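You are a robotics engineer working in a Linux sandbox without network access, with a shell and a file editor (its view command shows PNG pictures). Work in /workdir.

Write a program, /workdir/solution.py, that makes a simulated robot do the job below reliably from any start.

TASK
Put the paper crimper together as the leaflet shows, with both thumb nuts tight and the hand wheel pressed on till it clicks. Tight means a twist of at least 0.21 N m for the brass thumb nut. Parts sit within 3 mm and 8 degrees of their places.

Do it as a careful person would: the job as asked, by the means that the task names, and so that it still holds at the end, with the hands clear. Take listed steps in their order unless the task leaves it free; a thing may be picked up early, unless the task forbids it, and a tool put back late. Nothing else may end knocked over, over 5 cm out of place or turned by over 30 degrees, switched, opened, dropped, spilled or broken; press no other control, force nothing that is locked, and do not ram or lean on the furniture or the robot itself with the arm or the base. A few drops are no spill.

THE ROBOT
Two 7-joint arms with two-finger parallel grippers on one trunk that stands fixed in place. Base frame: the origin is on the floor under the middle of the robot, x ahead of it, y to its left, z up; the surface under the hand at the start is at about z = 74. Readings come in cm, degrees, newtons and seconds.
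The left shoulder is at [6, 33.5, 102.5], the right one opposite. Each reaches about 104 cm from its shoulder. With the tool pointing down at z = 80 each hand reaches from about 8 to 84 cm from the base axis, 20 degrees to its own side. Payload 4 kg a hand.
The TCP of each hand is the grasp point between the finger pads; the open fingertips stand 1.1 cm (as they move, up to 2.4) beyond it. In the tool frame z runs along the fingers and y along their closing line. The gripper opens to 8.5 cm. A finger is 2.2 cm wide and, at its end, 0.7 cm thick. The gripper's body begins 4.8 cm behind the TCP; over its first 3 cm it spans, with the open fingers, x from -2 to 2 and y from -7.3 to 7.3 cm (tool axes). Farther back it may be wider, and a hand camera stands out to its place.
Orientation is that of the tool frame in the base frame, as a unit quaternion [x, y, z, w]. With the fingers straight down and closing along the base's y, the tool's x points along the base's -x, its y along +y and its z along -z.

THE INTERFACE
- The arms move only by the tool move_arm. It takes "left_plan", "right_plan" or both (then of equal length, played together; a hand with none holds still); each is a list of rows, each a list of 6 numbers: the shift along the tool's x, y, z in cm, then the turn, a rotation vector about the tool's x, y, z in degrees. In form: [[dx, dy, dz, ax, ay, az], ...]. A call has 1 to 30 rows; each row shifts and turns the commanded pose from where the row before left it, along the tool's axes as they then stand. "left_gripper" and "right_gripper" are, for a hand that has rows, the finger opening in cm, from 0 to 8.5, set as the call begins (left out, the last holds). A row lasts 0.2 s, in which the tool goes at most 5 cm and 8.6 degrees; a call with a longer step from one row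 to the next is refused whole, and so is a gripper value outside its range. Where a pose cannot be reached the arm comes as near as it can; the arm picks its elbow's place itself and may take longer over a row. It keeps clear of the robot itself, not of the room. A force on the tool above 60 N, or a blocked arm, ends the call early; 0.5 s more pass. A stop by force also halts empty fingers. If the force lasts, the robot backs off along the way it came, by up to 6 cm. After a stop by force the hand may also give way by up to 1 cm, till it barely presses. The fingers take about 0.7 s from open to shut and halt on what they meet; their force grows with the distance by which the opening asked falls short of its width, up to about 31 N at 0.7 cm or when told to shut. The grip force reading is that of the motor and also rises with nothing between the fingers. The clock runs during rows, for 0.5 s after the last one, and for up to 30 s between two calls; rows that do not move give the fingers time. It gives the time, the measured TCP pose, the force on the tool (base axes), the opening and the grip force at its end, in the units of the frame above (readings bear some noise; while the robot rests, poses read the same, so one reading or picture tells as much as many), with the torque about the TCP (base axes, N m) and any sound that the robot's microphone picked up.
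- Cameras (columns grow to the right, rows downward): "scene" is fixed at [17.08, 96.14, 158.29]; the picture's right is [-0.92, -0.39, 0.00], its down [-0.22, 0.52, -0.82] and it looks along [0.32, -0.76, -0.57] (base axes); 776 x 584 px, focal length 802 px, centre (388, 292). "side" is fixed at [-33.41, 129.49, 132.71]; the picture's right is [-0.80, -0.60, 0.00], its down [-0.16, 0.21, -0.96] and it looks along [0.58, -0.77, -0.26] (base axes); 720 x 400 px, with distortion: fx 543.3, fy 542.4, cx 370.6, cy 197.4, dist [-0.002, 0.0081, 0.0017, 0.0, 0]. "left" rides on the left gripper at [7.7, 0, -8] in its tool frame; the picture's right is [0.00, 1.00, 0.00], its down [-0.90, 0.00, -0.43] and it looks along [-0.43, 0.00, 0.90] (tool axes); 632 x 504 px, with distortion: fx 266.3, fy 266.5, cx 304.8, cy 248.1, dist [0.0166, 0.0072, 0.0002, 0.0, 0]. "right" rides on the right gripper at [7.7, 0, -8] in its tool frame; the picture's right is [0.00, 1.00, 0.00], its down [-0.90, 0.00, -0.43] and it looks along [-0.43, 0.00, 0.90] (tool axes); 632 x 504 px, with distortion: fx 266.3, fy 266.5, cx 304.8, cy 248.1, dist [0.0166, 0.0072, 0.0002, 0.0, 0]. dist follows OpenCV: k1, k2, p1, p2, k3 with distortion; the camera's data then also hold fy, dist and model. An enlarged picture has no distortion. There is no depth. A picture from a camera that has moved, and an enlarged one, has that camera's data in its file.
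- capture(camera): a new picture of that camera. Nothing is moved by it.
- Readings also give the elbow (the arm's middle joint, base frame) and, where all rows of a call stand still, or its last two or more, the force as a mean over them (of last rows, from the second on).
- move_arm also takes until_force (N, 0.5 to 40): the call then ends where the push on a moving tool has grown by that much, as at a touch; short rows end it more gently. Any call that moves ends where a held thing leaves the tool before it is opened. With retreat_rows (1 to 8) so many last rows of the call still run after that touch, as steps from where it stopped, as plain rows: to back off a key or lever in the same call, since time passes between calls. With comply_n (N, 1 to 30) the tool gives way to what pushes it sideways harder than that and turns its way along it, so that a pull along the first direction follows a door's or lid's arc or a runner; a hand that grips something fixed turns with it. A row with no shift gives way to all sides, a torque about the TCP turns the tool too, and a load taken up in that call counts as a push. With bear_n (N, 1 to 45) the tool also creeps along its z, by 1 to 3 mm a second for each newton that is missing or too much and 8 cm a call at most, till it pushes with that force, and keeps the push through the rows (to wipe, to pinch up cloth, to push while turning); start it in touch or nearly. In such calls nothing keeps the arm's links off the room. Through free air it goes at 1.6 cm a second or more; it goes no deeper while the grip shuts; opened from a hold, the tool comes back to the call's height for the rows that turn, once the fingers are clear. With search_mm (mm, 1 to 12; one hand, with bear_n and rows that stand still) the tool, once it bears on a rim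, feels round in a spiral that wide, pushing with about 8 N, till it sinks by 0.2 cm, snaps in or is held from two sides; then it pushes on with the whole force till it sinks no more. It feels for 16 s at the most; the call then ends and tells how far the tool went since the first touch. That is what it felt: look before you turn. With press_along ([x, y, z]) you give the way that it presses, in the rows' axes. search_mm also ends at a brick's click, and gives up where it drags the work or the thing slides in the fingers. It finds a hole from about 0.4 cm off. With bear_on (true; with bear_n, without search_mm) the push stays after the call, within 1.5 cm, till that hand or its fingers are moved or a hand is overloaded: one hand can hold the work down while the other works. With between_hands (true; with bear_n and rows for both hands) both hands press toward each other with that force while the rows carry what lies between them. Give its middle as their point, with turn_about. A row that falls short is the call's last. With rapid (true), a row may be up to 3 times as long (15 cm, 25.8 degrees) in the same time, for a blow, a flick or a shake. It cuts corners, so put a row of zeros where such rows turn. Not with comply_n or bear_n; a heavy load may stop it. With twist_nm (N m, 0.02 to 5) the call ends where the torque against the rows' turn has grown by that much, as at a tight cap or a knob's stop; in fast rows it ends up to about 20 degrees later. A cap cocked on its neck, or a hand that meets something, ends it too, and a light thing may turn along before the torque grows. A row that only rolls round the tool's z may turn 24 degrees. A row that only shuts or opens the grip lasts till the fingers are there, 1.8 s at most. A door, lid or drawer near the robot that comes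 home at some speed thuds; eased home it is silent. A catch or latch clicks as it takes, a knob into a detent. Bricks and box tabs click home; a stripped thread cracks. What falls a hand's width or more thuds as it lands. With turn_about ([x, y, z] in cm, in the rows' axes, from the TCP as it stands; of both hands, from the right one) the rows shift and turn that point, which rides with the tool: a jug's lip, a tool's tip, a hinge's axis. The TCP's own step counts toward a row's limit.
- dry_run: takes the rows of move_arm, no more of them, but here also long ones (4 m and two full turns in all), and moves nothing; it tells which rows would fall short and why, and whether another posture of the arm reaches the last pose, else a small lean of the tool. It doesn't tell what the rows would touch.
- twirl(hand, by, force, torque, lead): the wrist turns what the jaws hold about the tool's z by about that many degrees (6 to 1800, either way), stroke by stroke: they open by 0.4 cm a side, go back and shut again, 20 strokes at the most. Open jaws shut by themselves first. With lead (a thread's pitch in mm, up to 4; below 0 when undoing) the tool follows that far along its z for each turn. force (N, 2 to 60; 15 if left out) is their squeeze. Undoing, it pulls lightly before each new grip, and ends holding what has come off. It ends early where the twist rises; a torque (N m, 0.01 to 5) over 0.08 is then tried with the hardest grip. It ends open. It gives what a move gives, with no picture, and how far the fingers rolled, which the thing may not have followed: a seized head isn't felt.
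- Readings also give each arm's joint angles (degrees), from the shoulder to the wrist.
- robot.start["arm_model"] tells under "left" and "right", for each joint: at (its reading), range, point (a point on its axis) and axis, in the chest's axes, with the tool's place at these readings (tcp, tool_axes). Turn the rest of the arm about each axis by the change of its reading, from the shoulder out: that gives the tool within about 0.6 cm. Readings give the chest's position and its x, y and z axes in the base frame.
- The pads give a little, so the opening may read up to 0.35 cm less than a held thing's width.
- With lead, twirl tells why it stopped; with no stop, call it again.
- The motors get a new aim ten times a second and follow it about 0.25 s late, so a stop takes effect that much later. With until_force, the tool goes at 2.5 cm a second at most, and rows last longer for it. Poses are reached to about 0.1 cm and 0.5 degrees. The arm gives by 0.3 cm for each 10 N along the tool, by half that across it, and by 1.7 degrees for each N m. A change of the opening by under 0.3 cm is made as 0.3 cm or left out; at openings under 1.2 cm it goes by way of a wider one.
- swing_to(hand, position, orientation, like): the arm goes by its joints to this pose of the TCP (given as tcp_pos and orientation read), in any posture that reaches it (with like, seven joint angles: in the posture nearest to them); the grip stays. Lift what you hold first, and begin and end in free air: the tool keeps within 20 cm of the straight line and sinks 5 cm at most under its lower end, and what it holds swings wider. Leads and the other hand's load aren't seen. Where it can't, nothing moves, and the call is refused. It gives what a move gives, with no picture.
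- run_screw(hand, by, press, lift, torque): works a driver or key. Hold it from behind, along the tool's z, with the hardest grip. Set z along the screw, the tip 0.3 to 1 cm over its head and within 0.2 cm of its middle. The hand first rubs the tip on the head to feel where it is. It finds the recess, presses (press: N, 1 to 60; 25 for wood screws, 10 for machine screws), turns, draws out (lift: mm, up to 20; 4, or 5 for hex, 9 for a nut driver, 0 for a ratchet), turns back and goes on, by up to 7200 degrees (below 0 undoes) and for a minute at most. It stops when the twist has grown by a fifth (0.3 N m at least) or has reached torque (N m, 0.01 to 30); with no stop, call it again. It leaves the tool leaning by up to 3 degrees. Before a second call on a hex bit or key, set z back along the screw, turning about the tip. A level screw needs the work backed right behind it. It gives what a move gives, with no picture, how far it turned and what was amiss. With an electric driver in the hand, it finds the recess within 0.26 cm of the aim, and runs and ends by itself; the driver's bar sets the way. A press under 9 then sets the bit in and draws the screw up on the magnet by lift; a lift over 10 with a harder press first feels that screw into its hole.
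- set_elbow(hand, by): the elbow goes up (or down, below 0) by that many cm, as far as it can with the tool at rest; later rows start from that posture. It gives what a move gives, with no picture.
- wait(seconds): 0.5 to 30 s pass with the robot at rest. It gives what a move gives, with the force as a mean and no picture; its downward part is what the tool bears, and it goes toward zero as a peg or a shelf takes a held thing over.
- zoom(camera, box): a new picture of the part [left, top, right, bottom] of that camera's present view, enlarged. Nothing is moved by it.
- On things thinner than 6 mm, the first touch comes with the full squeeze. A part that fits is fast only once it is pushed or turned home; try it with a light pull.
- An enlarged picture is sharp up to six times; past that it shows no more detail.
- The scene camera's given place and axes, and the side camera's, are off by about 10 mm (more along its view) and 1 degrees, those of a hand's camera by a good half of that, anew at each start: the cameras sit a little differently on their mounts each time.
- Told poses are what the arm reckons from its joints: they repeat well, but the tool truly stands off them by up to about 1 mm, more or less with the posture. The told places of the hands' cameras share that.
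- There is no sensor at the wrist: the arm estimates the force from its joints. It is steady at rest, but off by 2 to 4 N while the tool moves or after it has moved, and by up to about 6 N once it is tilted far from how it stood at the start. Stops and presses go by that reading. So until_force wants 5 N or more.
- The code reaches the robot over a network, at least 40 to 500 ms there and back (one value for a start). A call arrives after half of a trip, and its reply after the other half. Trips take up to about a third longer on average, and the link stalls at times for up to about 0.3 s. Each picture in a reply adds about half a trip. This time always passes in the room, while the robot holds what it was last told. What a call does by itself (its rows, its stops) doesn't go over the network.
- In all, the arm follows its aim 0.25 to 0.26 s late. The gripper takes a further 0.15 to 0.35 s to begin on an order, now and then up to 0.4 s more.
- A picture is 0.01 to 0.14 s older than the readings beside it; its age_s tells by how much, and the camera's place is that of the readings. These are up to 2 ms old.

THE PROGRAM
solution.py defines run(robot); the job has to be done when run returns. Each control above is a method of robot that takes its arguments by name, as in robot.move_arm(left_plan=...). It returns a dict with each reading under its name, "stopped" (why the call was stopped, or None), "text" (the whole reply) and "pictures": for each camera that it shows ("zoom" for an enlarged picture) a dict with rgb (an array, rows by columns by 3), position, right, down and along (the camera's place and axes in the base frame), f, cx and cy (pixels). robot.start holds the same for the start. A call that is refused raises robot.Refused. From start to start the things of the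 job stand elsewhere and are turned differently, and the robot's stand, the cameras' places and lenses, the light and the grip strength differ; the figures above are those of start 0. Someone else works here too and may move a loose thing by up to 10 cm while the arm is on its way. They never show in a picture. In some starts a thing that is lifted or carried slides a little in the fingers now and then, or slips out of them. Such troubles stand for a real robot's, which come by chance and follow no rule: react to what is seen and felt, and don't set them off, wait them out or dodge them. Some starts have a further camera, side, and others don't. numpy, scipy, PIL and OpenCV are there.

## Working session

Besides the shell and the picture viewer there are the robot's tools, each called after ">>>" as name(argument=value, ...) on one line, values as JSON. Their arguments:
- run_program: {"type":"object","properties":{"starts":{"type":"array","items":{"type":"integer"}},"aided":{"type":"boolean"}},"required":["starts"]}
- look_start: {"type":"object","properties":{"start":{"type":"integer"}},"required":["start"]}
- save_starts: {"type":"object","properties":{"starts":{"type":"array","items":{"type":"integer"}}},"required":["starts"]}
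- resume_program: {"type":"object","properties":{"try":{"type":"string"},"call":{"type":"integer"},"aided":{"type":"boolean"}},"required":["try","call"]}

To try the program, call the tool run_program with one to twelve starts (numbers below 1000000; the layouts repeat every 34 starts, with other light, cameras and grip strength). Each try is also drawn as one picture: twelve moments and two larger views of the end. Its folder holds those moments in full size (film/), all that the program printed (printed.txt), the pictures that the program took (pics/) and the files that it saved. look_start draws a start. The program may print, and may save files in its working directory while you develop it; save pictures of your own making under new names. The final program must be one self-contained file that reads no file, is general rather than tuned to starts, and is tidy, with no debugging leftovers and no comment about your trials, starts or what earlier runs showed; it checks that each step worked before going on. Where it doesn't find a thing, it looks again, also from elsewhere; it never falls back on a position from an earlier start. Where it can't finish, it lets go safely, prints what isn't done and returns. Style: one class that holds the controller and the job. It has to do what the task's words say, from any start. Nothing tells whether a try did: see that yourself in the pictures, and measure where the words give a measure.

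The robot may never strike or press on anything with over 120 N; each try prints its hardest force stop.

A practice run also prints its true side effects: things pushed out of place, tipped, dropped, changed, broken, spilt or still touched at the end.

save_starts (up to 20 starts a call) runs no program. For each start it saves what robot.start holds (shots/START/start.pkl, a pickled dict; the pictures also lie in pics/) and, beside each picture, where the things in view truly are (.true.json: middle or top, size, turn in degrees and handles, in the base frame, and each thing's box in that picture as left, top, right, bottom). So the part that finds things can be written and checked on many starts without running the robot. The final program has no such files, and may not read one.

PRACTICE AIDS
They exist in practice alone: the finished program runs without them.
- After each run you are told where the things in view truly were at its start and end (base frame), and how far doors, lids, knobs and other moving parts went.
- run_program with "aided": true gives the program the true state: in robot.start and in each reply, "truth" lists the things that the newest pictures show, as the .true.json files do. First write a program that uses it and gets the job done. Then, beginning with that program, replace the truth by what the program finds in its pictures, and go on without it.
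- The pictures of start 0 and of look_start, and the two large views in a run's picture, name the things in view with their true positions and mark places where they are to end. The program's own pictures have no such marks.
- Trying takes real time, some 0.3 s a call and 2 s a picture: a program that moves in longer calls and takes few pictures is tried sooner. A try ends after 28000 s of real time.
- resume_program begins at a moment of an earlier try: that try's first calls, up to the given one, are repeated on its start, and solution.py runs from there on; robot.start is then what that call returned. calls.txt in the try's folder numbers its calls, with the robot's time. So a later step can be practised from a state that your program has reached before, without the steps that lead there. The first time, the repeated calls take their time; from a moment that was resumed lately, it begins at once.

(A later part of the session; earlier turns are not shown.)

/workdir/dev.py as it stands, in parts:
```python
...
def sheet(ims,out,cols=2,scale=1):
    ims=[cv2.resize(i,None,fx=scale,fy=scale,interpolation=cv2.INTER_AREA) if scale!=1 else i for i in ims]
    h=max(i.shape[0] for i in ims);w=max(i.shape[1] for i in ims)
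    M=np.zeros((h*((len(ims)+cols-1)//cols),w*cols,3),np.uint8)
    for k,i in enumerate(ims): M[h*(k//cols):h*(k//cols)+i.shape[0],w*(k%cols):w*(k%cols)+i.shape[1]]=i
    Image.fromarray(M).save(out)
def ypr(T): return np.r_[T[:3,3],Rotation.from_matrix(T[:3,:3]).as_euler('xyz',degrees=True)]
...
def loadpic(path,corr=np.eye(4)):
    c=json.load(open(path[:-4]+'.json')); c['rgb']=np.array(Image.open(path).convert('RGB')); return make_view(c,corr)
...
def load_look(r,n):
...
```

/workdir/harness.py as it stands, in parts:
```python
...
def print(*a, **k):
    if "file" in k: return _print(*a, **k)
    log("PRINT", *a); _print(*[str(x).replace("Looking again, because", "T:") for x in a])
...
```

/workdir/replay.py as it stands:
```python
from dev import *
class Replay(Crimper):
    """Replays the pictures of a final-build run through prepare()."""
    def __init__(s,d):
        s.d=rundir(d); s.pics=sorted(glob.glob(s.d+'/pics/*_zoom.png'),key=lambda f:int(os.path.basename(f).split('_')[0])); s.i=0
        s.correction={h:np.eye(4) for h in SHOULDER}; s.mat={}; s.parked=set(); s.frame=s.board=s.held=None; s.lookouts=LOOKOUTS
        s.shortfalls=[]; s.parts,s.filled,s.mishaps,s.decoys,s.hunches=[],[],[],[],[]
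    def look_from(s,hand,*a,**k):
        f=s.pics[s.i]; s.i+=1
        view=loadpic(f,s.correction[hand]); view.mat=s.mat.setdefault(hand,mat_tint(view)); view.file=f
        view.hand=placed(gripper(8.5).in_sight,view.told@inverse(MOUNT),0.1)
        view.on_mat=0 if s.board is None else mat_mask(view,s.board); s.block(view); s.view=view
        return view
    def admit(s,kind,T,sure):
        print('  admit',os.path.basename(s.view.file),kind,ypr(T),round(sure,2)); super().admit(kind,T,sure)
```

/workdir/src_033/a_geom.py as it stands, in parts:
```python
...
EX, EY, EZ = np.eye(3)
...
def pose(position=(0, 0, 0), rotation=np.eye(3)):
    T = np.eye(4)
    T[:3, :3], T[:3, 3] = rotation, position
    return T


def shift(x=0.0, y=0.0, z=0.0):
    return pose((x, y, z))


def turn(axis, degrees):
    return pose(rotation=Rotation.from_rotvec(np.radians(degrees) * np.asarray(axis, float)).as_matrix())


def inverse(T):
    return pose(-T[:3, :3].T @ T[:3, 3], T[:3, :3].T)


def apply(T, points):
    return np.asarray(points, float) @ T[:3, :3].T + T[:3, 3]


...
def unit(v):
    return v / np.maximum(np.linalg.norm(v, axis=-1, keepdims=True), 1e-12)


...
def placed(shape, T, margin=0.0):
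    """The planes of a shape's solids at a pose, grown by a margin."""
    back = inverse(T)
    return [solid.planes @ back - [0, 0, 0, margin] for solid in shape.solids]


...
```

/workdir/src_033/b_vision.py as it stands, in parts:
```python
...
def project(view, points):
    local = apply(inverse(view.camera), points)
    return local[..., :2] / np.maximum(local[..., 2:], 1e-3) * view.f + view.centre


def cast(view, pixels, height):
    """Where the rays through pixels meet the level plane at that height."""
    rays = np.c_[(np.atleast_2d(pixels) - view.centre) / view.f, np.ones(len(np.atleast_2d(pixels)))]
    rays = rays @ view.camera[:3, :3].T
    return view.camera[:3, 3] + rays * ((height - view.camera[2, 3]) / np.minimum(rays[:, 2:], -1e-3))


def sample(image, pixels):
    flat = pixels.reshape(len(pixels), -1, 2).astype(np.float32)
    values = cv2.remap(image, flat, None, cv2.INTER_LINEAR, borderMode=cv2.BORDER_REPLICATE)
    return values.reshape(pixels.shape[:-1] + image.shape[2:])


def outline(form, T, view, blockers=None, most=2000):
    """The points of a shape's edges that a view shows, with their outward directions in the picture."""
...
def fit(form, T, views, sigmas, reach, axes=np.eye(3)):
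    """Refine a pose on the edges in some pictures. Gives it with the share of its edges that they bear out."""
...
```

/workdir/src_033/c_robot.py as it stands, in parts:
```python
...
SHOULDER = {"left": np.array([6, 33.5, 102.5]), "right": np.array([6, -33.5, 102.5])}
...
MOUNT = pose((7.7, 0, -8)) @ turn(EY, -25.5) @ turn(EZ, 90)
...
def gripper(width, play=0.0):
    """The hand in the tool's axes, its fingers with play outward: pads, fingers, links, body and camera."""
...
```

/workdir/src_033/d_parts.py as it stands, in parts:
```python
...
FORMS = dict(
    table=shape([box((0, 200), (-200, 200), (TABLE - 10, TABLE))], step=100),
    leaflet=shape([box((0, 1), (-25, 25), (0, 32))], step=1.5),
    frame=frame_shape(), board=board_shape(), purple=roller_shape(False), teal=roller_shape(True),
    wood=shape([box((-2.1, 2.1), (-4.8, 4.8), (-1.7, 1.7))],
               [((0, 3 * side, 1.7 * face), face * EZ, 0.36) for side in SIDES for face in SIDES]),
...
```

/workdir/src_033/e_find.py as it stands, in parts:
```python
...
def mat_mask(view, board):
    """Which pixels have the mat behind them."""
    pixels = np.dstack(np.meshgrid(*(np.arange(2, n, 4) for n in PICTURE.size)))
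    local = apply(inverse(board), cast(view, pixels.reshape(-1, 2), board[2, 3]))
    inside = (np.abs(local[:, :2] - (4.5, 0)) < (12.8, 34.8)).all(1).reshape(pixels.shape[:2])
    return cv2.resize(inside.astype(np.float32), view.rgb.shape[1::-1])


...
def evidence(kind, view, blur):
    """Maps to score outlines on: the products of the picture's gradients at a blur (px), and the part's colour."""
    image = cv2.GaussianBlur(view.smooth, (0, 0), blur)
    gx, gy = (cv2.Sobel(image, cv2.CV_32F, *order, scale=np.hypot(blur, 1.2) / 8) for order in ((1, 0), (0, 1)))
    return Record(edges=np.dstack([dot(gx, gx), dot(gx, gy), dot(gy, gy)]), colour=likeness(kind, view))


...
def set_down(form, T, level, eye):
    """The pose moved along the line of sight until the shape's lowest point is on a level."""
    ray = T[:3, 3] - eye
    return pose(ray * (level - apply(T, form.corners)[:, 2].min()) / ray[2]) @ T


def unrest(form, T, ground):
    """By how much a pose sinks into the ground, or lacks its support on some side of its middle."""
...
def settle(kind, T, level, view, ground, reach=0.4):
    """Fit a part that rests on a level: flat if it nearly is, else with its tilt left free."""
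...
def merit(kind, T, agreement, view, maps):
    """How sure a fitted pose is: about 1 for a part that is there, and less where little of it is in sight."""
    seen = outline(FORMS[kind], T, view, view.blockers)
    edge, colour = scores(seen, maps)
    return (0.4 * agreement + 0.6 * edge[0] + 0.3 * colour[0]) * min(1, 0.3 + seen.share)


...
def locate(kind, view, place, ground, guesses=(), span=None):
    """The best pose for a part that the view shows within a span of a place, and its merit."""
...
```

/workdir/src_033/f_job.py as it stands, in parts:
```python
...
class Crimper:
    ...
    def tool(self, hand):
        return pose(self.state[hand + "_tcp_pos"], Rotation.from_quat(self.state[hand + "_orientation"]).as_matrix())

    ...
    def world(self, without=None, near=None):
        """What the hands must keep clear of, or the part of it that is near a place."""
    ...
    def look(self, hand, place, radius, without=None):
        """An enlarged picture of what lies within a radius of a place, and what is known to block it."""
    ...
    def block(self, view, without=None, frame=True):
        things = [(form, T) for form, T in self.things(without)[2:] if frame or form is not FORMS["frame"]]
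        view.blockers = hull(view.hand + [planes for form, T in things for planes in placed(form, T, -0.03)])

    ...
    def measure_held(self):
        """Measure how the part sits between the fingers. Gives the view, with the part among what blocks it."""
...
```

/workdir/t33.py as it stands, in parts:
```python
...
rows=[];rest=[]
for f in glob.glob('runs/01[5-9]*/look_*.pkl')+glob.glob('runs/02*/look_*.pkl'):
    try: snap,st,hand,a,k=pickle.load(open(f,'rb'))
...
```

```bash
cd /workdir; export OMP_NUM_THREADS=1 OPENBLAS_NUM_THREADS=1; cat > t35.py <<'E'
from replay import *
j=Replay('035_start23135'); j.__dict__.update(pickle.load(open('j23135.pkl','rb')))
def get(n,hand,w=8.5):
    f=j.d+f'/pics/{n:03d}_zoom.png'
    view=loadpic(f,j.correction[hand]); view.mat=j.mat[hand]
    view.hand=placed(gripper(w).in_sight,view.told@inverse(MOUNT),0.1)
    view.on_mat=mat_mask(view,j.board); j.block(view); return view
for hand in SHOULDER:
    v=get(282,hand,3.6)
    place=cast(v,np.array([319,250.]),75.1)[0]; print(hand,place)
    g=j.world(near=place)
    for name,G in (('up',pose(place*[1,1,0]+[0,0,74.75])),('down',pose(place*[1,1,0]+[0,0,74.75])@turn(EX,180))):
        T,s=locate('nut',v,G[:3,3],g,[G],1.2); print(name,ypr(T),s)
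    T,s=locate('nut',v,place,g,[],1.2); print('none',ypr(T),s)
    fine=evidence('nut',v,max(0.5,0.025*v.f/15))
    for name,R in (('up',np.eye(4)),('down',turn(EX,180))):
        for yaw in (0,10,20):
            T=set_down(FORMS['nut'],pose(place)@turn(EZ,yaw)@R,74,v.camera[:3,3])
            T,a=settle('nut',T,74,v,g); print('  ',name,yaw,ypr(T),round(a,2),round(merit('nut',T,a,v,fine),2),round(unrest(FORMS['nut'],T,g),2))
E
time python3 t35.py
```

```text
left [ 52.254 -28.544  75.1  ]
up [ 52.23  -28.52   74.795  -0.501  -0.238   2.289] 1.062155565677573
down [ 52.254 -28.672  74.897 178.386  -0.699   1.004] 0.9590232360507441
none [ 52.229 -28.524  74.835   0.036  10.588 -85.682] 0.914585924635181
   up 0 [ 52.231 -28.53   74.769  -0.049  -0.019   3.146] 0.82 1.04 0.28
   up 10 [ 52.231 -28.53   74.769  -0.049  -0.019   3.187] 0.82 1.04 0.29
   up 20 [ 52.232 -28.531  74.769  -0.047   0.003  31.388] 0.82 1.03 0.28
   down 0 [ 52.252 -28.715  74.781 179.922  -0.024   3.795] 0.7 0.87 0.1
   down 10 [ 52.253 -28.727  74.768 179.914   0.012  18.134] 0.63 0.82 0.1
   down 20 [ 52.249 -28.728  74.767 179.923   0.03   19.228] 0.64 0.82 0.1
right [ 51.297 -28.888  75.1  ]
up [ 51.276 -28.914  74.665   0.311   0.194   1.458] 1.0528600904979735
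down [ 51.29  -29.015  74.855 179.584  -0.147   1.447] 0.9936649263622177
none [ 51.272 -28.89   74.717  -0.01    0.044 -88.031] 1.0206944473235775
   up 0 [ 51.273 -28.89   74.717   0.044   0.013   1.962] 0.82 1.02 0
   up 10 [ 51.273 -28.89   74.717   0.044   0.011   2.049] 0.82 1.02 0
   up 20 [ 51.273 -28.885  74.727   0.036  -0.     28.766] 0.78 1.01 0
   down 0 [ 51.294 -29.049  74.785 179.929  -0.02    2.543] 0.86 0.97 0
   down 10 [ 51.293 -29.048  74.785 179.929  -0.017   2.814] 0.87 0.98 0
   down 20 [ 51.294 -29.047  74.786 179.933   0.007  31.434] 0.86 0.98 0
real	0m5.110s
user	0m4.966s
sys	0m0.132s
```

```bash
cd /workdir; export OMP_NUM_THREADS=1 OPENBLAS_NUM_THREADS=1; nproc; cat t28.py | head -60; cat > t36.py <<'E'
from dev import *
rows=[]
for d in sorted(glob.glob('runs/0*')):
    looks=sorted(glob.glob(d+'/look_*.pkl'))
    for f in looks:
        try: snap,st,hand,a,k=pickle.load(open(f,'rb'))
        except Exception as e: continue
        if len(a)>2 and isinstance(a[2],Record) and a[2].kind=='nut':
            rows.append((d,int(f[-8:-4]),round(a[2].T[2,2],2)))
print(len(rows)); pickle.dump(rows,open('nutlooks.pkl','wb'))
print([r for r in rows if r[2]<0.95])
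E
time python3 t36.py
```

```text
1
from replay import *
from multiprocessing import Pool
NAMES={'wooden feed block':'wood','purple crimping roller':'purple','teal crimping roller':'teal','bearing block':'bearing','crimper bridge':'bridge','brass thumb nut':'nut','red hand wheel':'wheel'}
def one(d):
    n=int(d.split('start')[1])%34; truth={}
    for f in glob.glob(f'shots/{n}/pics/*.true.json'):
        for t in json.load(open(f))['things']:
            if t['name'] in NAMES: truth[tuple(t['centre'])]=(NAMES[t['name']],t['tilt'])
    j=Replay(d); got=[]
    def admit(kind,T,s): got.append((kind,T,s+0.1)); Crimper.admit(j,kind,T,s)
    j.admit=admit
    try:
        for hand,place,turned in LOOKOUTS[:2]:
            j.calibrate(hand); j.survey(hand,place,turned)
    except Exception as e: return f'{d} ERR {e}'
    out=[];used=set()
    for c,(kind,tilt) in truth.items():
        c=np.array(c)+(np.array([0,1.1,0]) if kind=='teal' else 0)
        m=[(s,np.linalg.norm(T[:3,3]-c),i) for i,(k,T,s) in enumerate(got) if k==kind and np.linalg.norm(T[:3,3]-c)<1.5]
        if not m: out.append(f'MISS {kind} {c} t{tilt}'); continue
        used|={x[2] for x in m}; s,e,_=max(m)
        if s<SURE[kind]+0.13 or e>0.4: out.append(f'{kind} {c} t{tilt} s{s:.2f} e{e:.2f}')
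    for i,(k,T,s) in enumerate(got):
        if i not in used and s>SURE[k]-0.03: out.append(f'FALSE {k} {T[:3,3].round(1)} {s:.2f}')
    return f'{d}: '+'; '.join(out)
if __name__=='__main__':
    ds=[d for r in sys.argv[1:] for d in sorted(glob.glob(f'runs/{r}*'))]
    with Pool(2) as p:
        for r in p.imap(one,ds): print(r,flush=True)
277
[('runs/011_start0', 218, np.float64(-1.0)), ('runs/011_start0', 221, np.float64(-1.0)), ('runs/017_start11', 292, np.float64(-0.01)), ('runs/017_start13', 293, np.float64(-0.0)), ('runs/017_start13', 304, np.float64(-0.0)), ('runs/017_start13', 306, np.float64(-0.01)), ('runs/017_start15', 383, np.float64(-0.0)), ('runs/018_start37', 442, np.float64(-1.0)), ('runs/018_start37', 454, np.float64(-0.14)), ('runs/018_start37', 456, np.float64(0.0)), ('runs/018_start37', 471, np.float64(-1.0)), ('runs/018_start37', 482, np.float64(-0.13)), ('runs/018_start37', 484, np.float64(0.0)), ('runs/018_start37', 499, np.float64(-1.0)), ('runs/018_start37', 509, np.float64(-0.13)), ('runs/018_start37', 511, np.float64(0.0)), ('runs/018_start37', 527, np.float64(-1.0)), ('runs/018_start37', 537, np.float64(-0.13)), ('runs/018_start37', 539, np.float64(0.0)), ('runs/018_start37', 554, np.float64(-1.0)), ('runs/018_start37', 564, np.float64(-0.13)), ('runs/018_start37', 566, np.float64(0.0)), ('runs/018_start37', 581, np.float64(-1.0)), ('runs/018_start37', 591, np.float64(-0.13)), ('runs/018_start37', 594, np.float64(-0.05)), ('runs/018_start40', 280, np.float64(-1.0)), ('runs/018_start40', 290, np.float64(-0.13)), ('runs/018_start40', 315, np.float64(0.0)), ('runs/018_start40', 330, np.float64(-1.0)), ('runs/018_start40', 341, np.float64(-0.13)), ('runs/018_start40', 343, np.float64(0.0)), ('runs/018_start40', 357, np.float64(-1.0)), ('runs/018_start40',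 367, np.float64(-0.13)), ('runs/018_start40', 369, np.float64(0.0)), ('runs/018_start40', 381, np.float64(-1.0)), ('runs/018_start40', 391, np.float64(-0.05)), ('runs/018_start40', 393, np.float64(0.0)), ('runs/018_start40', 405, np.float64(-1.0)), ('runs/018_start40', 415, np.float64(-0.13)), ('runs/018_start40', 417, np.float64(0.0)), ('runs/018_start40', 429, np.float64(-1.0)), ('runs/018_start40', 439, np.float64(-0.13)), ('runs/018_start40', 441, np.float64(0.0)), ('runs/018_start40', 454, np.float64(-1.0)), ('runs/018_start40', 464, np.float64(-0.13)), ('runs/018_start40', 466, np.float64(0.0)), ('runs/018_start40', 478, np.float64(-1.0)), ('runs/018_start40', 488, np.float64(-0.13)), ('runs/018_start40', 490, np.float64(0.0)), ('runs/018_start40', 502, np.float64(-1.0)), ('runs/018_start40', 513, np.float64(-0.13)), ('runs/018_start40', 515, np.float64(0.0)), ('runs/018_start40', 528, np.float64(-1.0)), ('runs/018_start40', 538, np.float64(-0.13)), ('runs/018_start40', 540, np.float64(0.0)), ('runs/019_start77', 415, np.float64(0.0)), ('runs/019_start77', 451, np.float64(-1.0)), ('runs/019_start77', 471, np.float64(-1.0)), ('runs/019_start77', 513, np.float64(0.0)), ('runs/019_start78', 627, np.float64(0.01)), ('runs/019_start79', 430, np.float64(-0.0)), ('runs/019_start79', 444, np.float64(0.0)), ('runs/019_start79', 446, np.float64(-0.01)), ('runs/019_start80', 288, np.float64(-1.0)), ('runs/019_start80', 299, np.float64(-1.0)), ('runs/019_start80', 301, np.float64(-1.0)), ('runs/019_start80', 311, np.float64(-0.13)), ('runs/019_start80', 337, np.float64(0.0)), ('runs/019_start85', 369, np.float64(-1.0)), ('runs/019_start85', 380, np.float64(-1.0)), ('runs/019_start85', 401, np.float64(-1.0)), ('runs/019_start85', 411, np.float64(-0.13)), ('runs/019_start85', 414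, np.float64(-0.01)), ('runs/021_start120', 196, np.float64(0.94)), ('runs/026_start137', 439, np.float64(-1.0)), ('runs/026_start137', 449, np.float64(-0.14)), ('runs/026_start137', 452, np.float64(-0.05)), ('runs/026_start145', 267, np.float64(-1.0)), ('runs/026_start145', 277, np.float64(-0.14)), ('runs/026_start145', 280, np.float64(-0.0)), ('runs/026_start146', 227, np.float64(0.0)), ('runs/026_start146', 239, np.float64(-0.01)), ('runs/026_start146', 242, np.float64(-0.01)), ('runs/026_start155', 309, np.float64(-0.0)), ('runs/026_start155', 320, np.float64(0.01)), ('runs/026_start155', 331, np.float64(0.0)), ('runs/033_start32', 315, np.float64(0.67))]
real	0m1.463s
user	0m0.488s
sys	0m0.113s
```

```bash
cd /workdir; export OMP_NUM_THREADS=1 OPENBLAS_NUM_THREADS=1; cat > t37.py <<'E'
from replay import *
rows=pickle.load(open('nutlooks.pkl','rb')); out=[]
form=FORMS['nut']
def boss(T,view,maps):
    s=outline(form,T,view,view.blockers); L=apply(inverse(T),s.points); r=np.hypot(L[:,0],L[:,1]); k=(np.abs(r-0.69)<0.05)
    if k.sum()<5: return 0,0,0
    xx,xy,yy=sample(maps.edges,s.pixels[k]).T; nx,ny=s.normals[k].T
    across=xx*nx*nx+2*xy*nx*ny+yy*ny*ny; clear=np.sqrt(np.maximum(2*across-xx-yy,0))
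    return (clear/(clear+0.012)).mean(),np.percentile(clear,75),k.sum()
def test(view,T,g):
    fine=evidence('nut',view,max(0.5,0.025*view.f/np.linalg.norm(T[:3,3]-view.camera[:3,3])))
    level=apply(T,form.corners)[:,2].min()
    F=T@shift(z=0.4)@turn(EX,180)
    F,a=settle('nut',F,level,view,g)
    T1,a1=settle('nut',T,level,view,g)
    m=lambda T,a:merit('nut',T,a,view,fine)-0.5*unrest(form,T,g)
    (U,mu),(D,md)=sorted([(T1,m(T1,a1)),(F,m(F,a))],key=lambda x:-x[0][2,2])
    return mu,md,*boss(D,view,fine),D,U
for d,n,z in rows:
    if abs(z)<0.6: continue
    try:
        job,hand,view=load_look(d,n)
        part=job.args[2]; place=part.T[:3,3]; g=job.world(part,place)
        T,s=locate('nut',view,place,g,[part.T],1.2)
    except Exception as e: print(d,n,'ERR',repr(e)[:60]); continue
    if abs(T[2,2])<0.6 or s<0.75: print(d,n,'skip',round(T[2,2],2),round(s,2)); continue
    r=test(view,T,g)
    c=project(view,T[:3,3]).astype(int); im=view.rgb.astype(np.uint8); im=np.pad(im,((120,120),(120,120),(0,0)))[c[1]:c[1]+240,c[0]:c[0]+240]
    out.append((d,n,z,T[2,2],s,*r[:5],im))
pickle.dump(out,open('nutres.pkl','wb'))
E
timeout 570 python3 t37.py | tail -40
```

```text
runs/011_start0 182 ERR ValueError('matmul: Input operand 0 does not have enough dim
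runs/011_start0 207 ERR ValueError('matmul: Input operand 0 does not have enough dim
runs/011_start0 218 ERR ValueError('matmul: Input operand 0 does not have enough dim
runs/011_start0 221 ERR ValueError('matmul: Input operand 0 does not have enough dim
runs/019_start79 321 skip 0.88 0.7
```

```bash
cd /workdir; export OMP_NUM_THREADS=1 OPENBLAS_NUM_THREADS=1; cat > t38.py <<'E'
from dev import *
out=pickle.load(open('nutres.pkl','rb')); print(len(out))
out.sort(key=lambda r:-r[7])
ims=[]
for i,r in enumerate(out[:50]):
    im=r[-1].copy(); cv2.putText(im,f'{i} {r[3]:.0f} d{r[6]-r[5]:.2f} b{r[7]:.2f} {r[8]:.3f}',(2,16),0,0.5,(255,255,255),1); ims.append(im)
sheet(ims,'v/a.png',10,0.75)
A=np.array([r[2:10] for r in out],float)
print(np.round(A[:50],2)[20:45]); print('rest pct',np.percentile(A[40:,4]-A[40:,3],[0,5,50,95,100]),np.percentile(A[40:,5],[0,5,50,95,100]))
E
python3 t38.py
```

```text
215
[[-1.   -1.    1.05  1.06  1.03  0.42  0.14 25.  ]
 [-1.   -1.    1.06  1.08  1.04  0.41  0.14 25.  ]
 [-1.   -1.    1.06  1.1   1.04  0.41  0.14 25.  ]
 [-1.   -1.    1.06  1.1   1.04  0.41  0.1  24.  ]
 [-1.   -1.    1.04  1.07  1.    0.41  0.07 24.  ]
 [-1.   -1.    1.06  1.08  1.03  0.41  0.13 26.  ]
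 [-1.   -1.    1.05  1.11  1.02  0.41  0.1  26.  ]
 [-1.   -1.    1.05  1.1   1.03  0.4   0.12 26.  ]
 [ 0.96 -1.    0.97  1.08  0.98  0.4   0.06 19.  ]
 [-1.   -1.    1.05  1.08  1.03  0.39  0.12 26.  ]
 [ 0.95 -1.    0.96  1.08  0.97  0.39  0.07 19.  ]
 [ 1.   -1.    0.95  1.04  0.96  0.39  0.02 26.  ]
 [ 0.96 -1.    0.97  1.1   0.97  0.39  0.04 18.  ]
 [ 0.97 -1.    0.97  1.09  0.98  0.38  0.05 18.  ]
 [ 0.96 -1.    0.96  1.12  0.97  0.37  0.03 18.  ]
 [ 0.96 -1.    0.96  1.12  0.97  0.37  0.03 18.  ]
 [ 0.96 -1.    0.99  1.08  1.    0.37  0.04 18.  ]
 [ 1.   -1.    0.95  1.01  0.96  0.37  0.03 26.  ]
 [ 0.97 -1.    0.95  1.04  0.96  0.36  0.06 19.  ]
 [ 0.96 -1.    0.96  1.08  0.97  0.36  0.06 19.  ]
 [ 0.97  1.    1.17  1.15  0.67  0.36  0.04 25.  ]
 [ 0.97 -1.    0.95  1.08  0.96  0.35  0.06 19.  ]
 [ 0.67  0.7   1.16  1.11  0.84  0.35  0.02 24.  ]
 [-1.   -1.    0.96  0.97  0.94  0.34  0.04 24.  ]
 [ 0.97 -1.    0.95  1.11  0.96  0.34  0.04 19.  ]]
rest pct [-0.65  -0.554 -0.491 -0.259 -0.034] [0.023 0.036 0.085 0.288 0.359]
```

View /workdir/v/a.png

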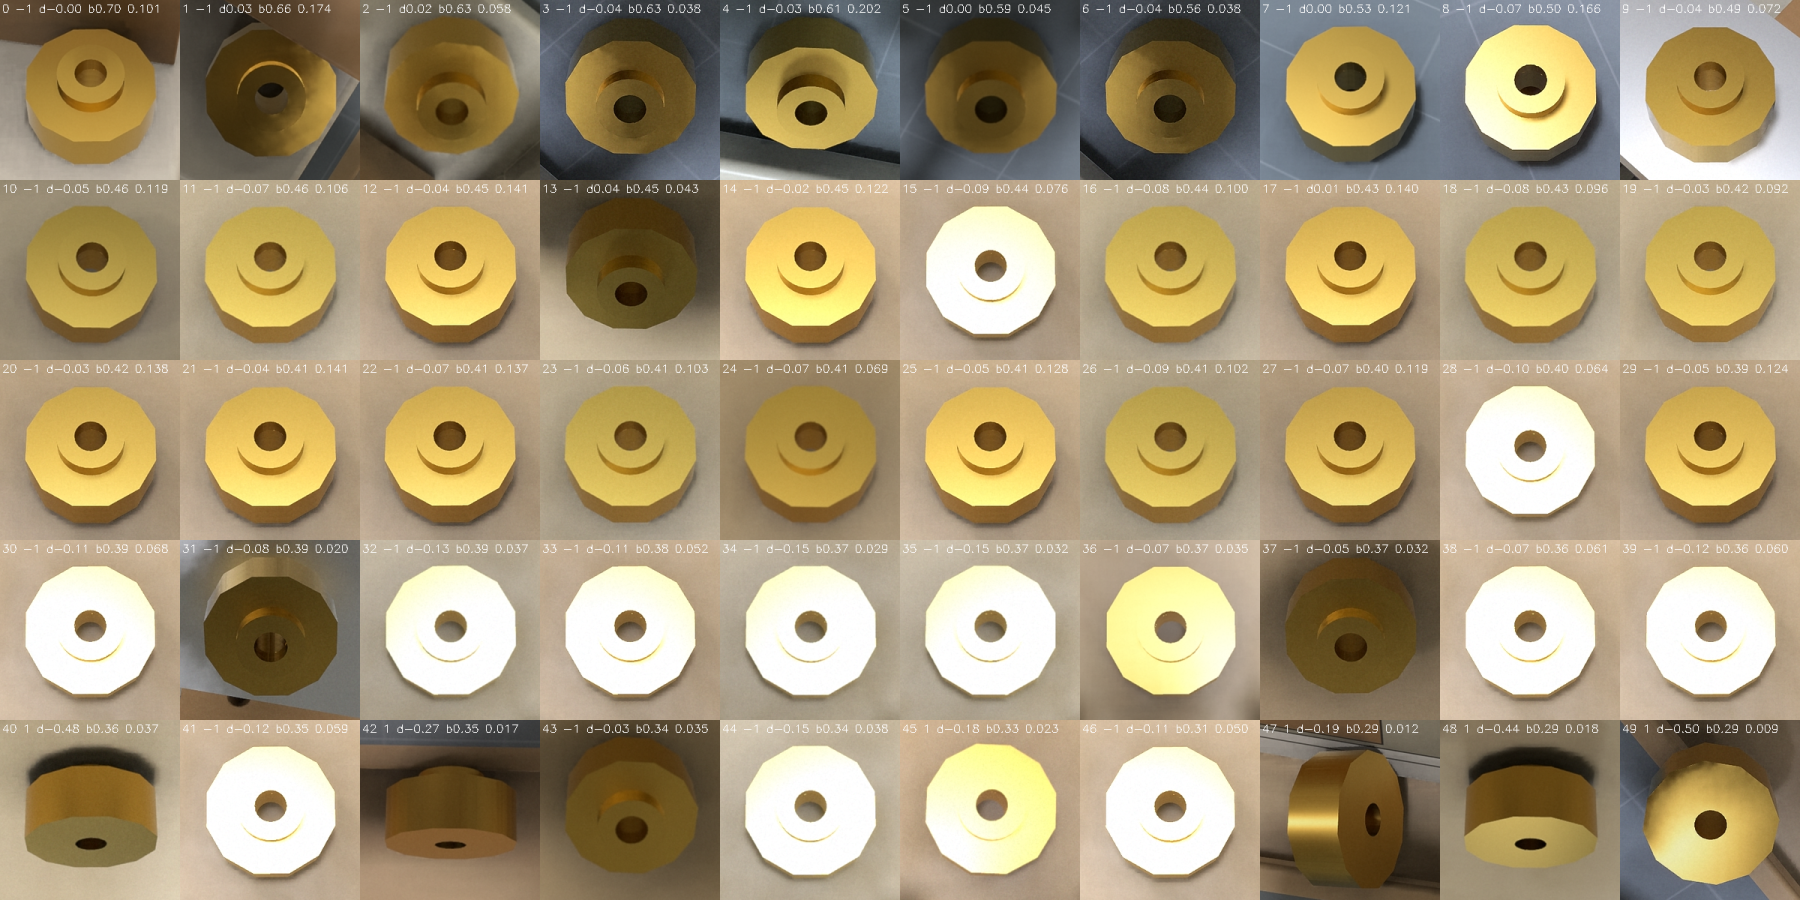

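```bash
cd /workdir; export OMP_NUM_THREADS=1 OPENBLAS_NUM_THREADS=1; cat > t38.py <<'E'
from dev import *
out=pickle.load(open('nutres.pkl','rb')); print(len(out))
out=[r for r in out if r[3]>0]
out.sort(key=lambda r:-(r[6]-r[5]))
ims=[]
for i,r in enumerate(out[:30]):
    im=r[-1].copy(); cv2.putText(im,f'{i} {r[3]:.1f} d{r[6]-r[5]:.2f} b{r[7]:.2f} {r[8]:.3f}',(2,16),0,0.5,(255,255,255),1); ims.append(im)
    print(i,r[0],r[1],np.round(r[2:10],2))
sheet(ims,'v/a.png',10,0.75)
E
python3 t38.py
```

```text
215
0 runs/018_start40 325 [ 0.97  1.    1.15  1.15  0.97  0.33  0.02 18.  ]
1 runs/019_start79 366 [ 0.97  0.97  0.79  0.74  0.55  0.29  0.01 18.  ]
2 runs/024_start114 220 [ 1.    0.79  1.19  1.2   0.98  0.15  0.   14.  ]
3 runs/025_start114 311 [ 1.    0.9   1.21  1.21  0.97  0.1   0.   16.  ]
4 runs/033_start32 315 [ 0.67  0.7   1.16  1.11  0.84  0.35  0.02 24.  ]
5 runs/017_start9 313 [ 1.    1.    0.91  0.89  0.58  0.04  0.   18.  ]
6 runs/025_start120 456 [ 1.    0.95  1.14  1.14  0.77  0.18  0.   25.  ]
7 runs/019_start85 427 [ 0.97  1.    1.14  1.14  0.76  0.08  0.   18.  ]
8 runs/017_start10 299 [ 1.    1.    1.14  1.12  0.73  0.19  0.01 25.  ]
9 runs/019_start77 426 [ 0.97  1.    0.95  0.95  0.55  0.04  0.   18.  ]
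10 runs/019_start77 524 [ 0.97  1.    1.13  1.13  0.73  0.04  0.   19.  ]
11 runs/012_start0 239 [ 1.    1.    1.13  1.08  0.67  0.03  0.   26.  ]
12 runs/026_start155 343 [ 0.97  1.    1.18  1.17  0.76  0.11  0.   19.  ]
13 runs/017_start4 365 [ 1.    1.    1.14  1.09  0.67  0.09  0.   26.  ]
14 runs/026_start137 463 [ 0.96  1.    1.18  1.19  0.76  0.09  0.   20.  ]
15 runs/017_start12 222 [ 0.97  0.96  1.22  1.16  0.72  0.09  0.   25.  ]
16 runs/024_start114 222 [ 0.97  0.96  1.19  1.12  0.68  0.14  0.   26.  ]
17 runs/019_start80 267 [ 0.97  0.96  1.12  1.05  0.61  0.03  0.   26.  ]
18 runs/026_start139 329 [ 1.    1.    1.17  1.14  0.7   0.14  0.   25.  ]
19 runs/026_start145 291 [ 0.96  1.    1.09  1.09  0.65  0.29  0.02 25.  ]
20 runs/017_start4 352 [ 1.    1.    1.25  1.23  0.79  0.09  0.   24.  ]
21 runs/026_start136 371 [ 1.    1.    1.16  1.13  0.69  0.15  0.   26.  ]
22 runs/026_start146 290 [ 1.    1.    1.11  1.08  0.63  0.05  0.   26.  ]
23 runs/019_start78 640 [ 0.97  1.    1.18  1.18  0.74  0.1   0.   25.  ]
24 runs/026_start137 390 [ 1.    1.    1.22  1.19  0.74  0.17  0.01 24.  ]
25 runs/017_start15 394 [ 0.97  1.    1.06  1.06  0.61  0.02  0.   19.  ]
26 runs/012_start2 221 [ 1.    1.    1.13  1.11  0.66  0.08  0.   25.  ]
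27 runs/026_start137 465 [ 1.    1.    1.17  1.14  0.68  0.07  0.   25.  ]
28 runs/017_start5 314 [ 1.    1.    1.2   1.15  0.7   0.12  0.   26.  ]
29 runs/018_start40 293 [ 1.    1.    1.21  1.18  0.73  0.15  0.01 24.  ]
```

View /workdir/v/a.png

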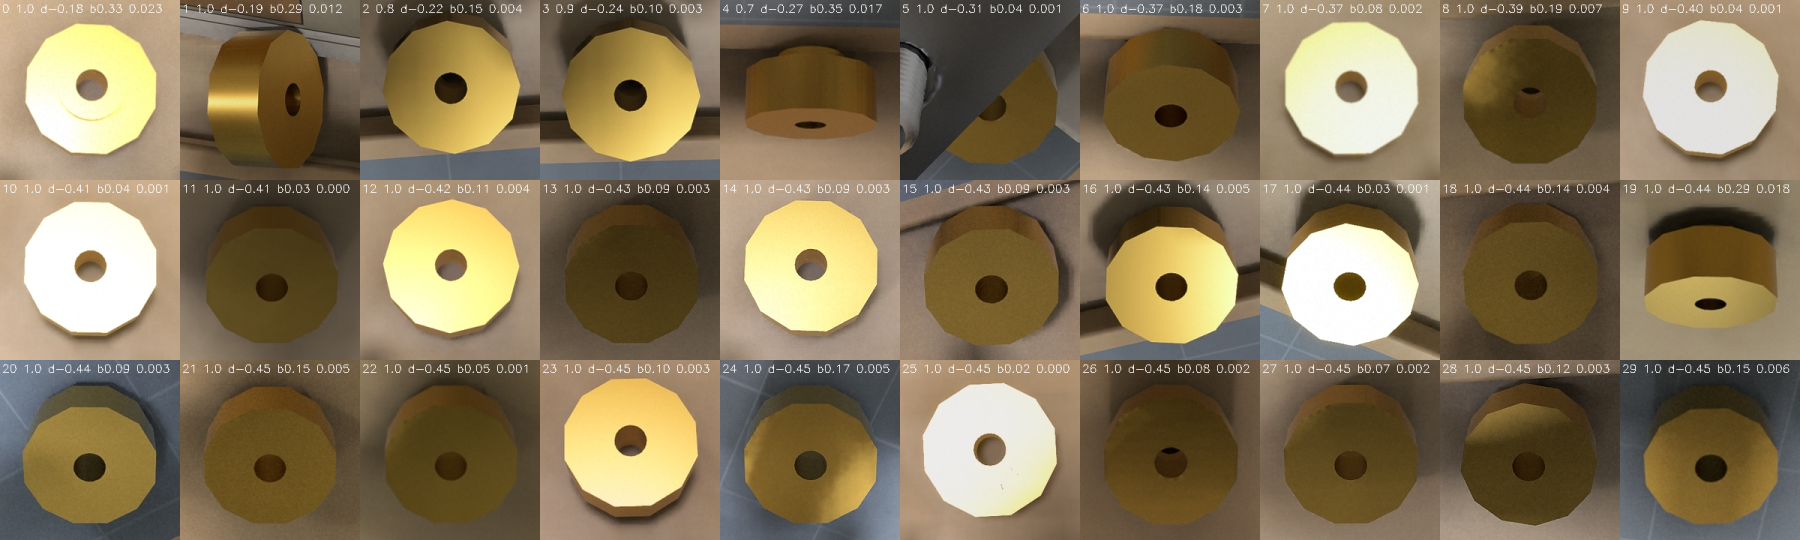

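```bash
cd /workdir; export OMP_NUM_THREADS=1 OPENBLAS_NUM_THREADS=1; cat > t39.py <<'E'
from replay import *
rows=pickle.load(open('nutlooks.pkl','rb')); out=[]
form=FORMS['nut']
def both(view,T,g):
    fine=evidence('nut',view,max(0.5,0.025*view.f/((T[:3,3]-view.camera[:3,3])@view.camera[:3,2])))
    res=[]
    for G in (T,T@turn(EX,180)):
        r=[]
        for rise,tilt,trust in ((0.08, 1.5, 0.02), (0.25, 5, -0.04)):
            X,a=fit(form,G,[view],(0.4,0.4,rise,tilt,tilt,4),0.4); r.append((merit('nut',X,a,view,fine)+trust,X))
        res.append(max(r,key=lambda x:x[0]))
    level=apply(T,form.corners)[:,2].min()
    F,a=settle('nut',T@shift(z=0.4)@turn(EX,180),level,view,g)
    return res,(merit('nut',F,a,view,fine)-0.5*unrest(form,F,g)-0.01,F)
for d,n,z in rows:
    try:
        job,hand,view=load_look(d,n)
        part=job.args[2]; place=part.T[:3,3]; g=job.world(part,place)
        T,s=locate('nut',view,place,g,[part.T],1.2)
    except Exception as e: continue
    (A,B),C=both(view,T,g)
    c=project(view,T[:3,3]).astype(int); im=view.rgb.astype(np.uint8); im=np.pad(im,((120,120),(120,120),(0,0)))[c[1]:c[1]+240,c[0]:c[0]+240]
    out.append(dict(d=d,n=n,z=z,T=T,s=s,A=A,B=B,C=C,eye=view.camera[:3,3],im=im))
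pickle.dump(out,open('nutres2.pkl','wb'))
E
timeout 575 python3 t39.py | tail -40
```

```text
(no output)
```

```bash
cd /workdir; export OMP_NUM_THREADS=1 OPENBLAS_NUM_THREADS=1; cat > t40.py <<'E'
from dev import *
out=pickle.load(open('nutres2.pkl','rb')); print(len(out))
bon=lambda T,e:np.clip(2*T[:3,2]@unit(T[:3,3]-e),0,1)
for r in out:
    b0=bon(r['T'],r['eye'])
    for k in 'BC':
        r['m'+k]=r[k][0]-r['s']+0.2*(bon(r[k][1],r['eye'])-b0)
    r['b0']=b0
for k in 'BC':
    for name,sel in (('boss away',[r for r in out if r['b0']<0.3]),('boss seen',[r for r in out if r['b0']>=0.3])):
        print(k,name,len(sel),np.sort([r['m'+k] for r in sel])[::-1][:12].round(2),np.median([r['m'+k] for r in sel]).round(2))
ims=[]
for k in 'BC':
  for i,r in enumerate(sorted(out,key=lambda r:-r['m'+k])[:10]):
    im=r['im'].copy(); cv2.putText(im,f"{k} z{r['T'][2,2]:.1f} b{r['b0']:.1f} m{r['m'+k]:.2f} s{r['s']:.2f}",(2,16),0,0.5,(0,0,255),1); ims.append(im)
sheet(ims,'v/a.png',10,0.75)
E
python3 t40.py
```

```text
273
B boss away 191 [ 0.08  0.06  0.04  0.01 -0.01 -0.02 -0.03 -0.04 -0.04 -0.04 -0.06 -0.06] -0.17
B boss seen 82 [ 0.01 -0.   -0.01 -0.01 -0.01 -0.02 -0.02 -0.02 -0.02 -0.02 -0.02 -0.02] -0.12
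C boss away 191 [ 0.06  0.01  0.01 -0.01 -0.05 -0.06 -0.14 -0.17 -0.17 -0.18 -0.18 -0.18] -0.34
C boss seen 82 [-0.05 -0.05 -0.05 -0.07 -0.07 -0.08 -0.08 -0.09 -0.09 -0.09 -0.1  -0.11] -0.17
```

View /workdir/v/a.png

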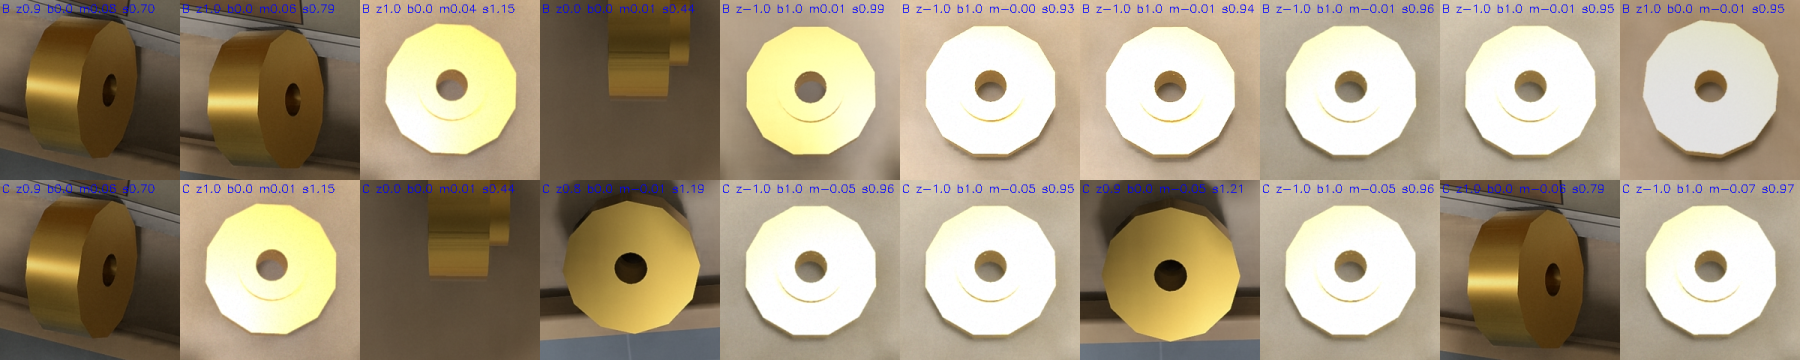

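```bash
cd /workdir; export OMP_NUM_THREADS=1 OPENBLAS_NUM_THREADS=1; cat > t41.py <<'E'
from replay import *
out=[];form=FORMS['nut']
def margin(job,hand,view,T):
    maps=evidence('nut',view,1.0); tool=job.tool(hand); r=[]
    for G in (T,T@shift(z=0.4)@turn(EX,180)):
        X,a=fit(form,G,[view],(0.1,0.1,0.1,1,2,1),0.2,tool[:3,:3]); r.append((merit('nut',X,a,view,maps),X))
    return r
for d in sorted(glob.glob('runs/01[7-9]*')+glob.glob('runs/02*')+glob.glob('runs/03*')):
    for f in sorted(glob.glob(d+'/look_*.pkl')):
        try:
            snap,st,hand,a,k=pickle.load(open(f,'rb')); h=pickle.loads(snap)['held']
        except Exception as e: continue
        if h is None or h.kind!='nut' or len(a)!=2 or abs(a[1]-form.radius-4)>0.01: continue
        try:
            job,hand,view=load_look(d,int(f[-8:-4]))
            job.measure_held(); view=job.look(hand,*job.args)
        except Exception as e: print(d,f,repr(e)[:50]); continue
        T=job.tool(hand)@job.held.T
        r=margin(job,hand,view,T)
        c=project(view,T[:3,3]).astype(int); im=view.rgb.astype(np.uint8); im=np.pad(im,((120,120),(120,120),(0,0)))[c[1]:c[1]+240,c[0]:c[0]+240]
        out.append(dict(f=f,T=T,r=r,eye=view.camera[:3,3],im=im))
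        pickle.dump(out,open('nutheld.pkl','wb')) if len(out)%20==0 else 0
pickle.dump(out,open('nutheld.pkl','wb'))
E
timeout 575 python3 t41.py | tail; cat > t42.py <<'E'
from dev import *
out=pickle.load(open('nutheld.pkl','rb')); print(len(out))
bon=lambda T,e:np.clip(2*T[:3,2]@unit(T[:3,3]-e),0,1)
for r in out: r['m']=r['r'][1][0]-r['r'][0][0]; r['b0']=bon(r['T'],r['eye'])
ims=[]
for name,sel in (('boss away',[r for r in out if r['T'][2,2]>0.9]),('boss seen',[r for r in out if r['T'][2,2]<-0.8])):
    print(name,len(sel),np.sort([r['m'] for r in sel])[::-1][:15].round(2),np.percentile([r['m'] for r in sel],[0,10,50]).round(2))
    for r in sorted(sel,key=lambda r:-r['m'])[:10]:
        im=r['im'].copy(); cv2.putText(im,f"z{r['T'][2,2]:.1f} m{r['m']:.2f} s{r['r'][0][0]:.2f}",(2,16),0,0.5,(0,0,255),1); ims.append(im)
sheet(ims,'v/a.png',10,0.75)
E
python3 t42.py
```

```text
248
boss away 216 [-0.01 -0.02 -0.05 -0.06 -0.08 -0.09 -0.09 -0.09 -0.1  -0.1  -0.1  -0.1  -0.1  -0.11 -0.11] [-0.44 -0.41 -0.38]
boss seen 5 [0.12 0.06 0.04 0.04 0.02] [0.02 0.03 0.04]
```

View /workdir/v/a.png

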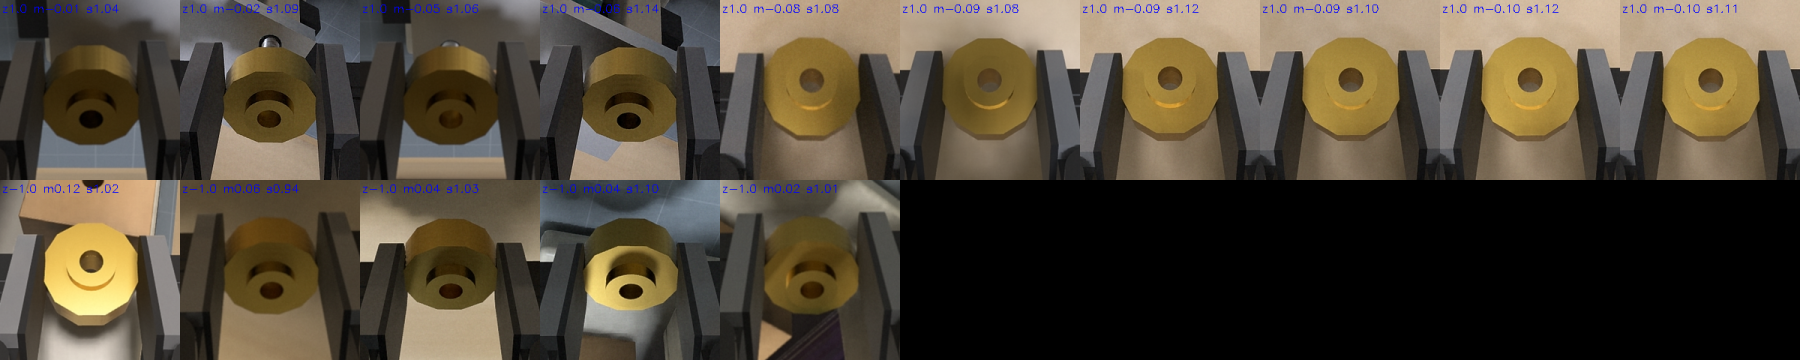

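```bash
cd /workdir; export OMP_NUM_THREADS=1 OPENBLAS_NUM_THREADS=1; cat > t43.py <<'E'
from dev import *
out=pickle.load(open('nutheld.pkl','rb'))
for r in out: r['m']=r['r'][1][0]-r['r'][0][0]
sel=sorted([r for r in out if r['T'][2,2]>0.9],key=lambda r:-r['m'])
ims=[]
for r in sel[:40]:
    print(r['f'][5:],round(r['m'],2),end='; ')
    im=r['im'].copy(); cv2.putText(im,f"z{r['T'][2,2]:.1f} m{r['m']:.2f} s{r['r'][0][0]:.2f}",(2,16),0,0.5,(0,0,255),1); ims.append(im)
sheet(ims[10:],'v/a.png',10,0.6)
E
python3 t43.py
```

```text
017_start9/look_0368.pkl -0.01; 017_start5/look_0354.pkl -0.02; 017_start9/look_0363.pkl -0.05; 017_start5/look_0357.pkl -0.06; 018_start40/look_0321.pkl -0.08; 018_start37/look_0464.pkl -0.09; 018_start40/look_0472.pkl -0.09; 018_start40/look_0496.pkl -0.09; 018_start40/look_0399.pkl -0.1; 018_start40/look_0423.pkl -0.1; 018_start37/look_0519.pkl -0.1; 018_start40/look_0522.pkl -0.1; 018_start40/look_0546.pkl -0.1; 018_start40/look_0375.pkl -0.11; 018_start40/look_0448.pkl -0.11; 018_start40/look_0351.pkl -0.12; 018_start37/look_0546.pkl -0.12; 018_start37/look_0491.pkl -0.13; 018_start37/look_0573.pkl -0.14; 018_start37/look_0602.pkl -0.25; 033_start32/look_0321.pkl -0.28; 026_start145/look_0287.pkl -0.29; 019_start78/look_0597.pkl -0.29; 017_start15/look_0390.pkl -0.3; 026_start139/look_0338.pkl -0.32; 026_start145/look_0252.pkl -0.32; 019_start77/look_0400.pkl -0.33; 026_start137/look_0425.pkl -0.33; 018_start43/look_0479.pkl -0.33; 026_start146/look_0282.pkl -0.33; 026_start140/look_0223.pkl -0.33; 019_start85/look_0423.pkl -0.33; 026_start139/look_0341.pkl -0.33; 017_start12/look_0235.pkl -0.33; 026_start140/look_0200.pkl -0.34; 017_start4/look_0338.pkl -0.34; 026_start136/look_0362.pkl -0.34; 024_start116/look_0361.pkl -0.34; 017_start12/look_0231.pkl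 -0.35; 026_start139/look_0315.pkl -0.35; 
```

View /workdir/v/a.png

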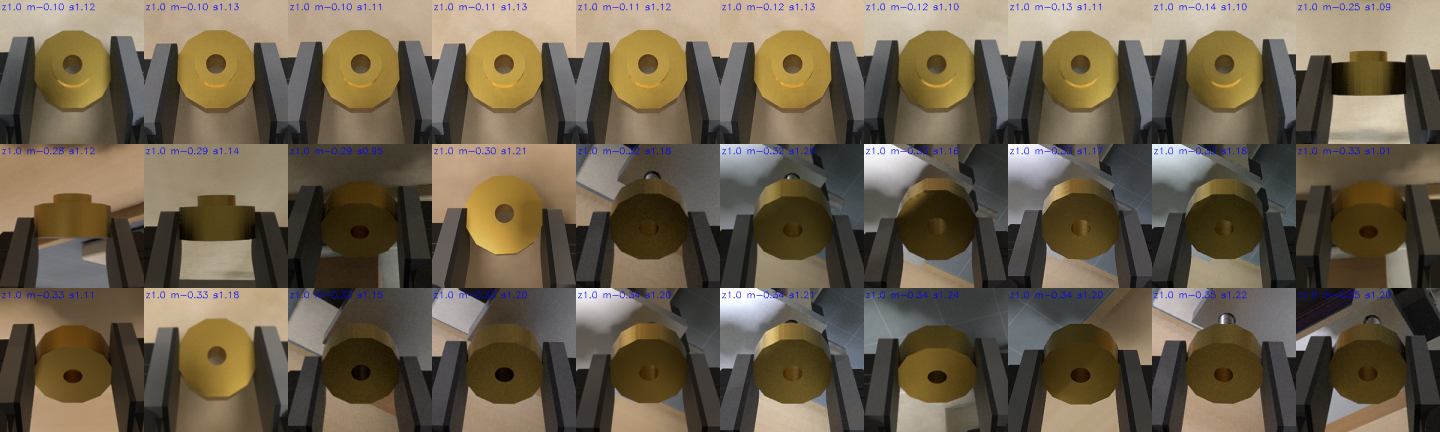

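```bash
cd /workdir; export OMP_NUM_THREADS=1 OPENBLAS_NUM_THREADS=1; cat > t44.py <<'E'
from replay import *
out=pickle.load(open('nutres2.pkl','rb')); form=FORMS['nut']
bon=lambda T,e:np.clip(2*T[:3,2]@unit(T[:3,3]-e),0,1)
for r in out:
    job,hand,view=load_look(r['d'],r['n']); maps=evidence('nut',view,1.0); res=[]
    for G in (r['T'],r['T']@shift(z=0.4)@turn(EX,180)):
        X,a=fit(form,G,[view],(0.1,0.1,0.1,1,1,1),0.2); res.append((merit('nut',X,a,view,maps),X))
    r['D']=res; r['b0']=bon(r['T'],r['eye']); r['mD']=res[1][0]-res[0][0]; r['db']=bon(res[1][1],r['eye'])-r['b0']
pickle.dump(out,open('nutres2.pkl','wb'))
ims=[]
for name,sel in (('boss away',[r for r in out if r['db']>0.9]),('boss seen',[r for r in out if r['db']<-0.9]),('side',[r for r in out if abs(r['db'])<=0.9])):
    sel=sorted([r for r in sel if r['s']>0.75],key=lambda r:-(r['mD']+0.2*r['db']))
    print(name,len(sel),np.array([r['mD'] for r in sel])[:15].round(2),np.median([r['mD'] for r in sel]).round(2))
    for r in sel[:10]:
        im=r['im'].copy(); cv2.putText(im,f"z{r['T'][2,2]:.1f} db{r['db']:.1f} m{r['mD']:.2f} s{r['s']:.2f}",(2,16),0,0.5,(0,0,255),1); ims.append(im)
sheet(ims,'v/a.png',10,0.6)
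E
timeout 575 python3 t44.py
```

```text
boss away 179 [-0.12 -0.19 -0.23 -0.24 -0.25 -0.27 -0.27 -0.28 -0.28 -0.28 -0.28 -0.29 -0.29 -0.29 -0.29] -0.35
boss seen 82 [0.2  0.19 0.17 0.17 0.17 0.17 0.17 0.17 0.16 0.16 0.16 0.15 0.15 0.15 0.1 ] 0.06
side 10 [-0.25 -0.27 -0.22 -0.22 -0.28 -0.25 -0.26 -0.28 -0.3  -0.37] -0.26
```

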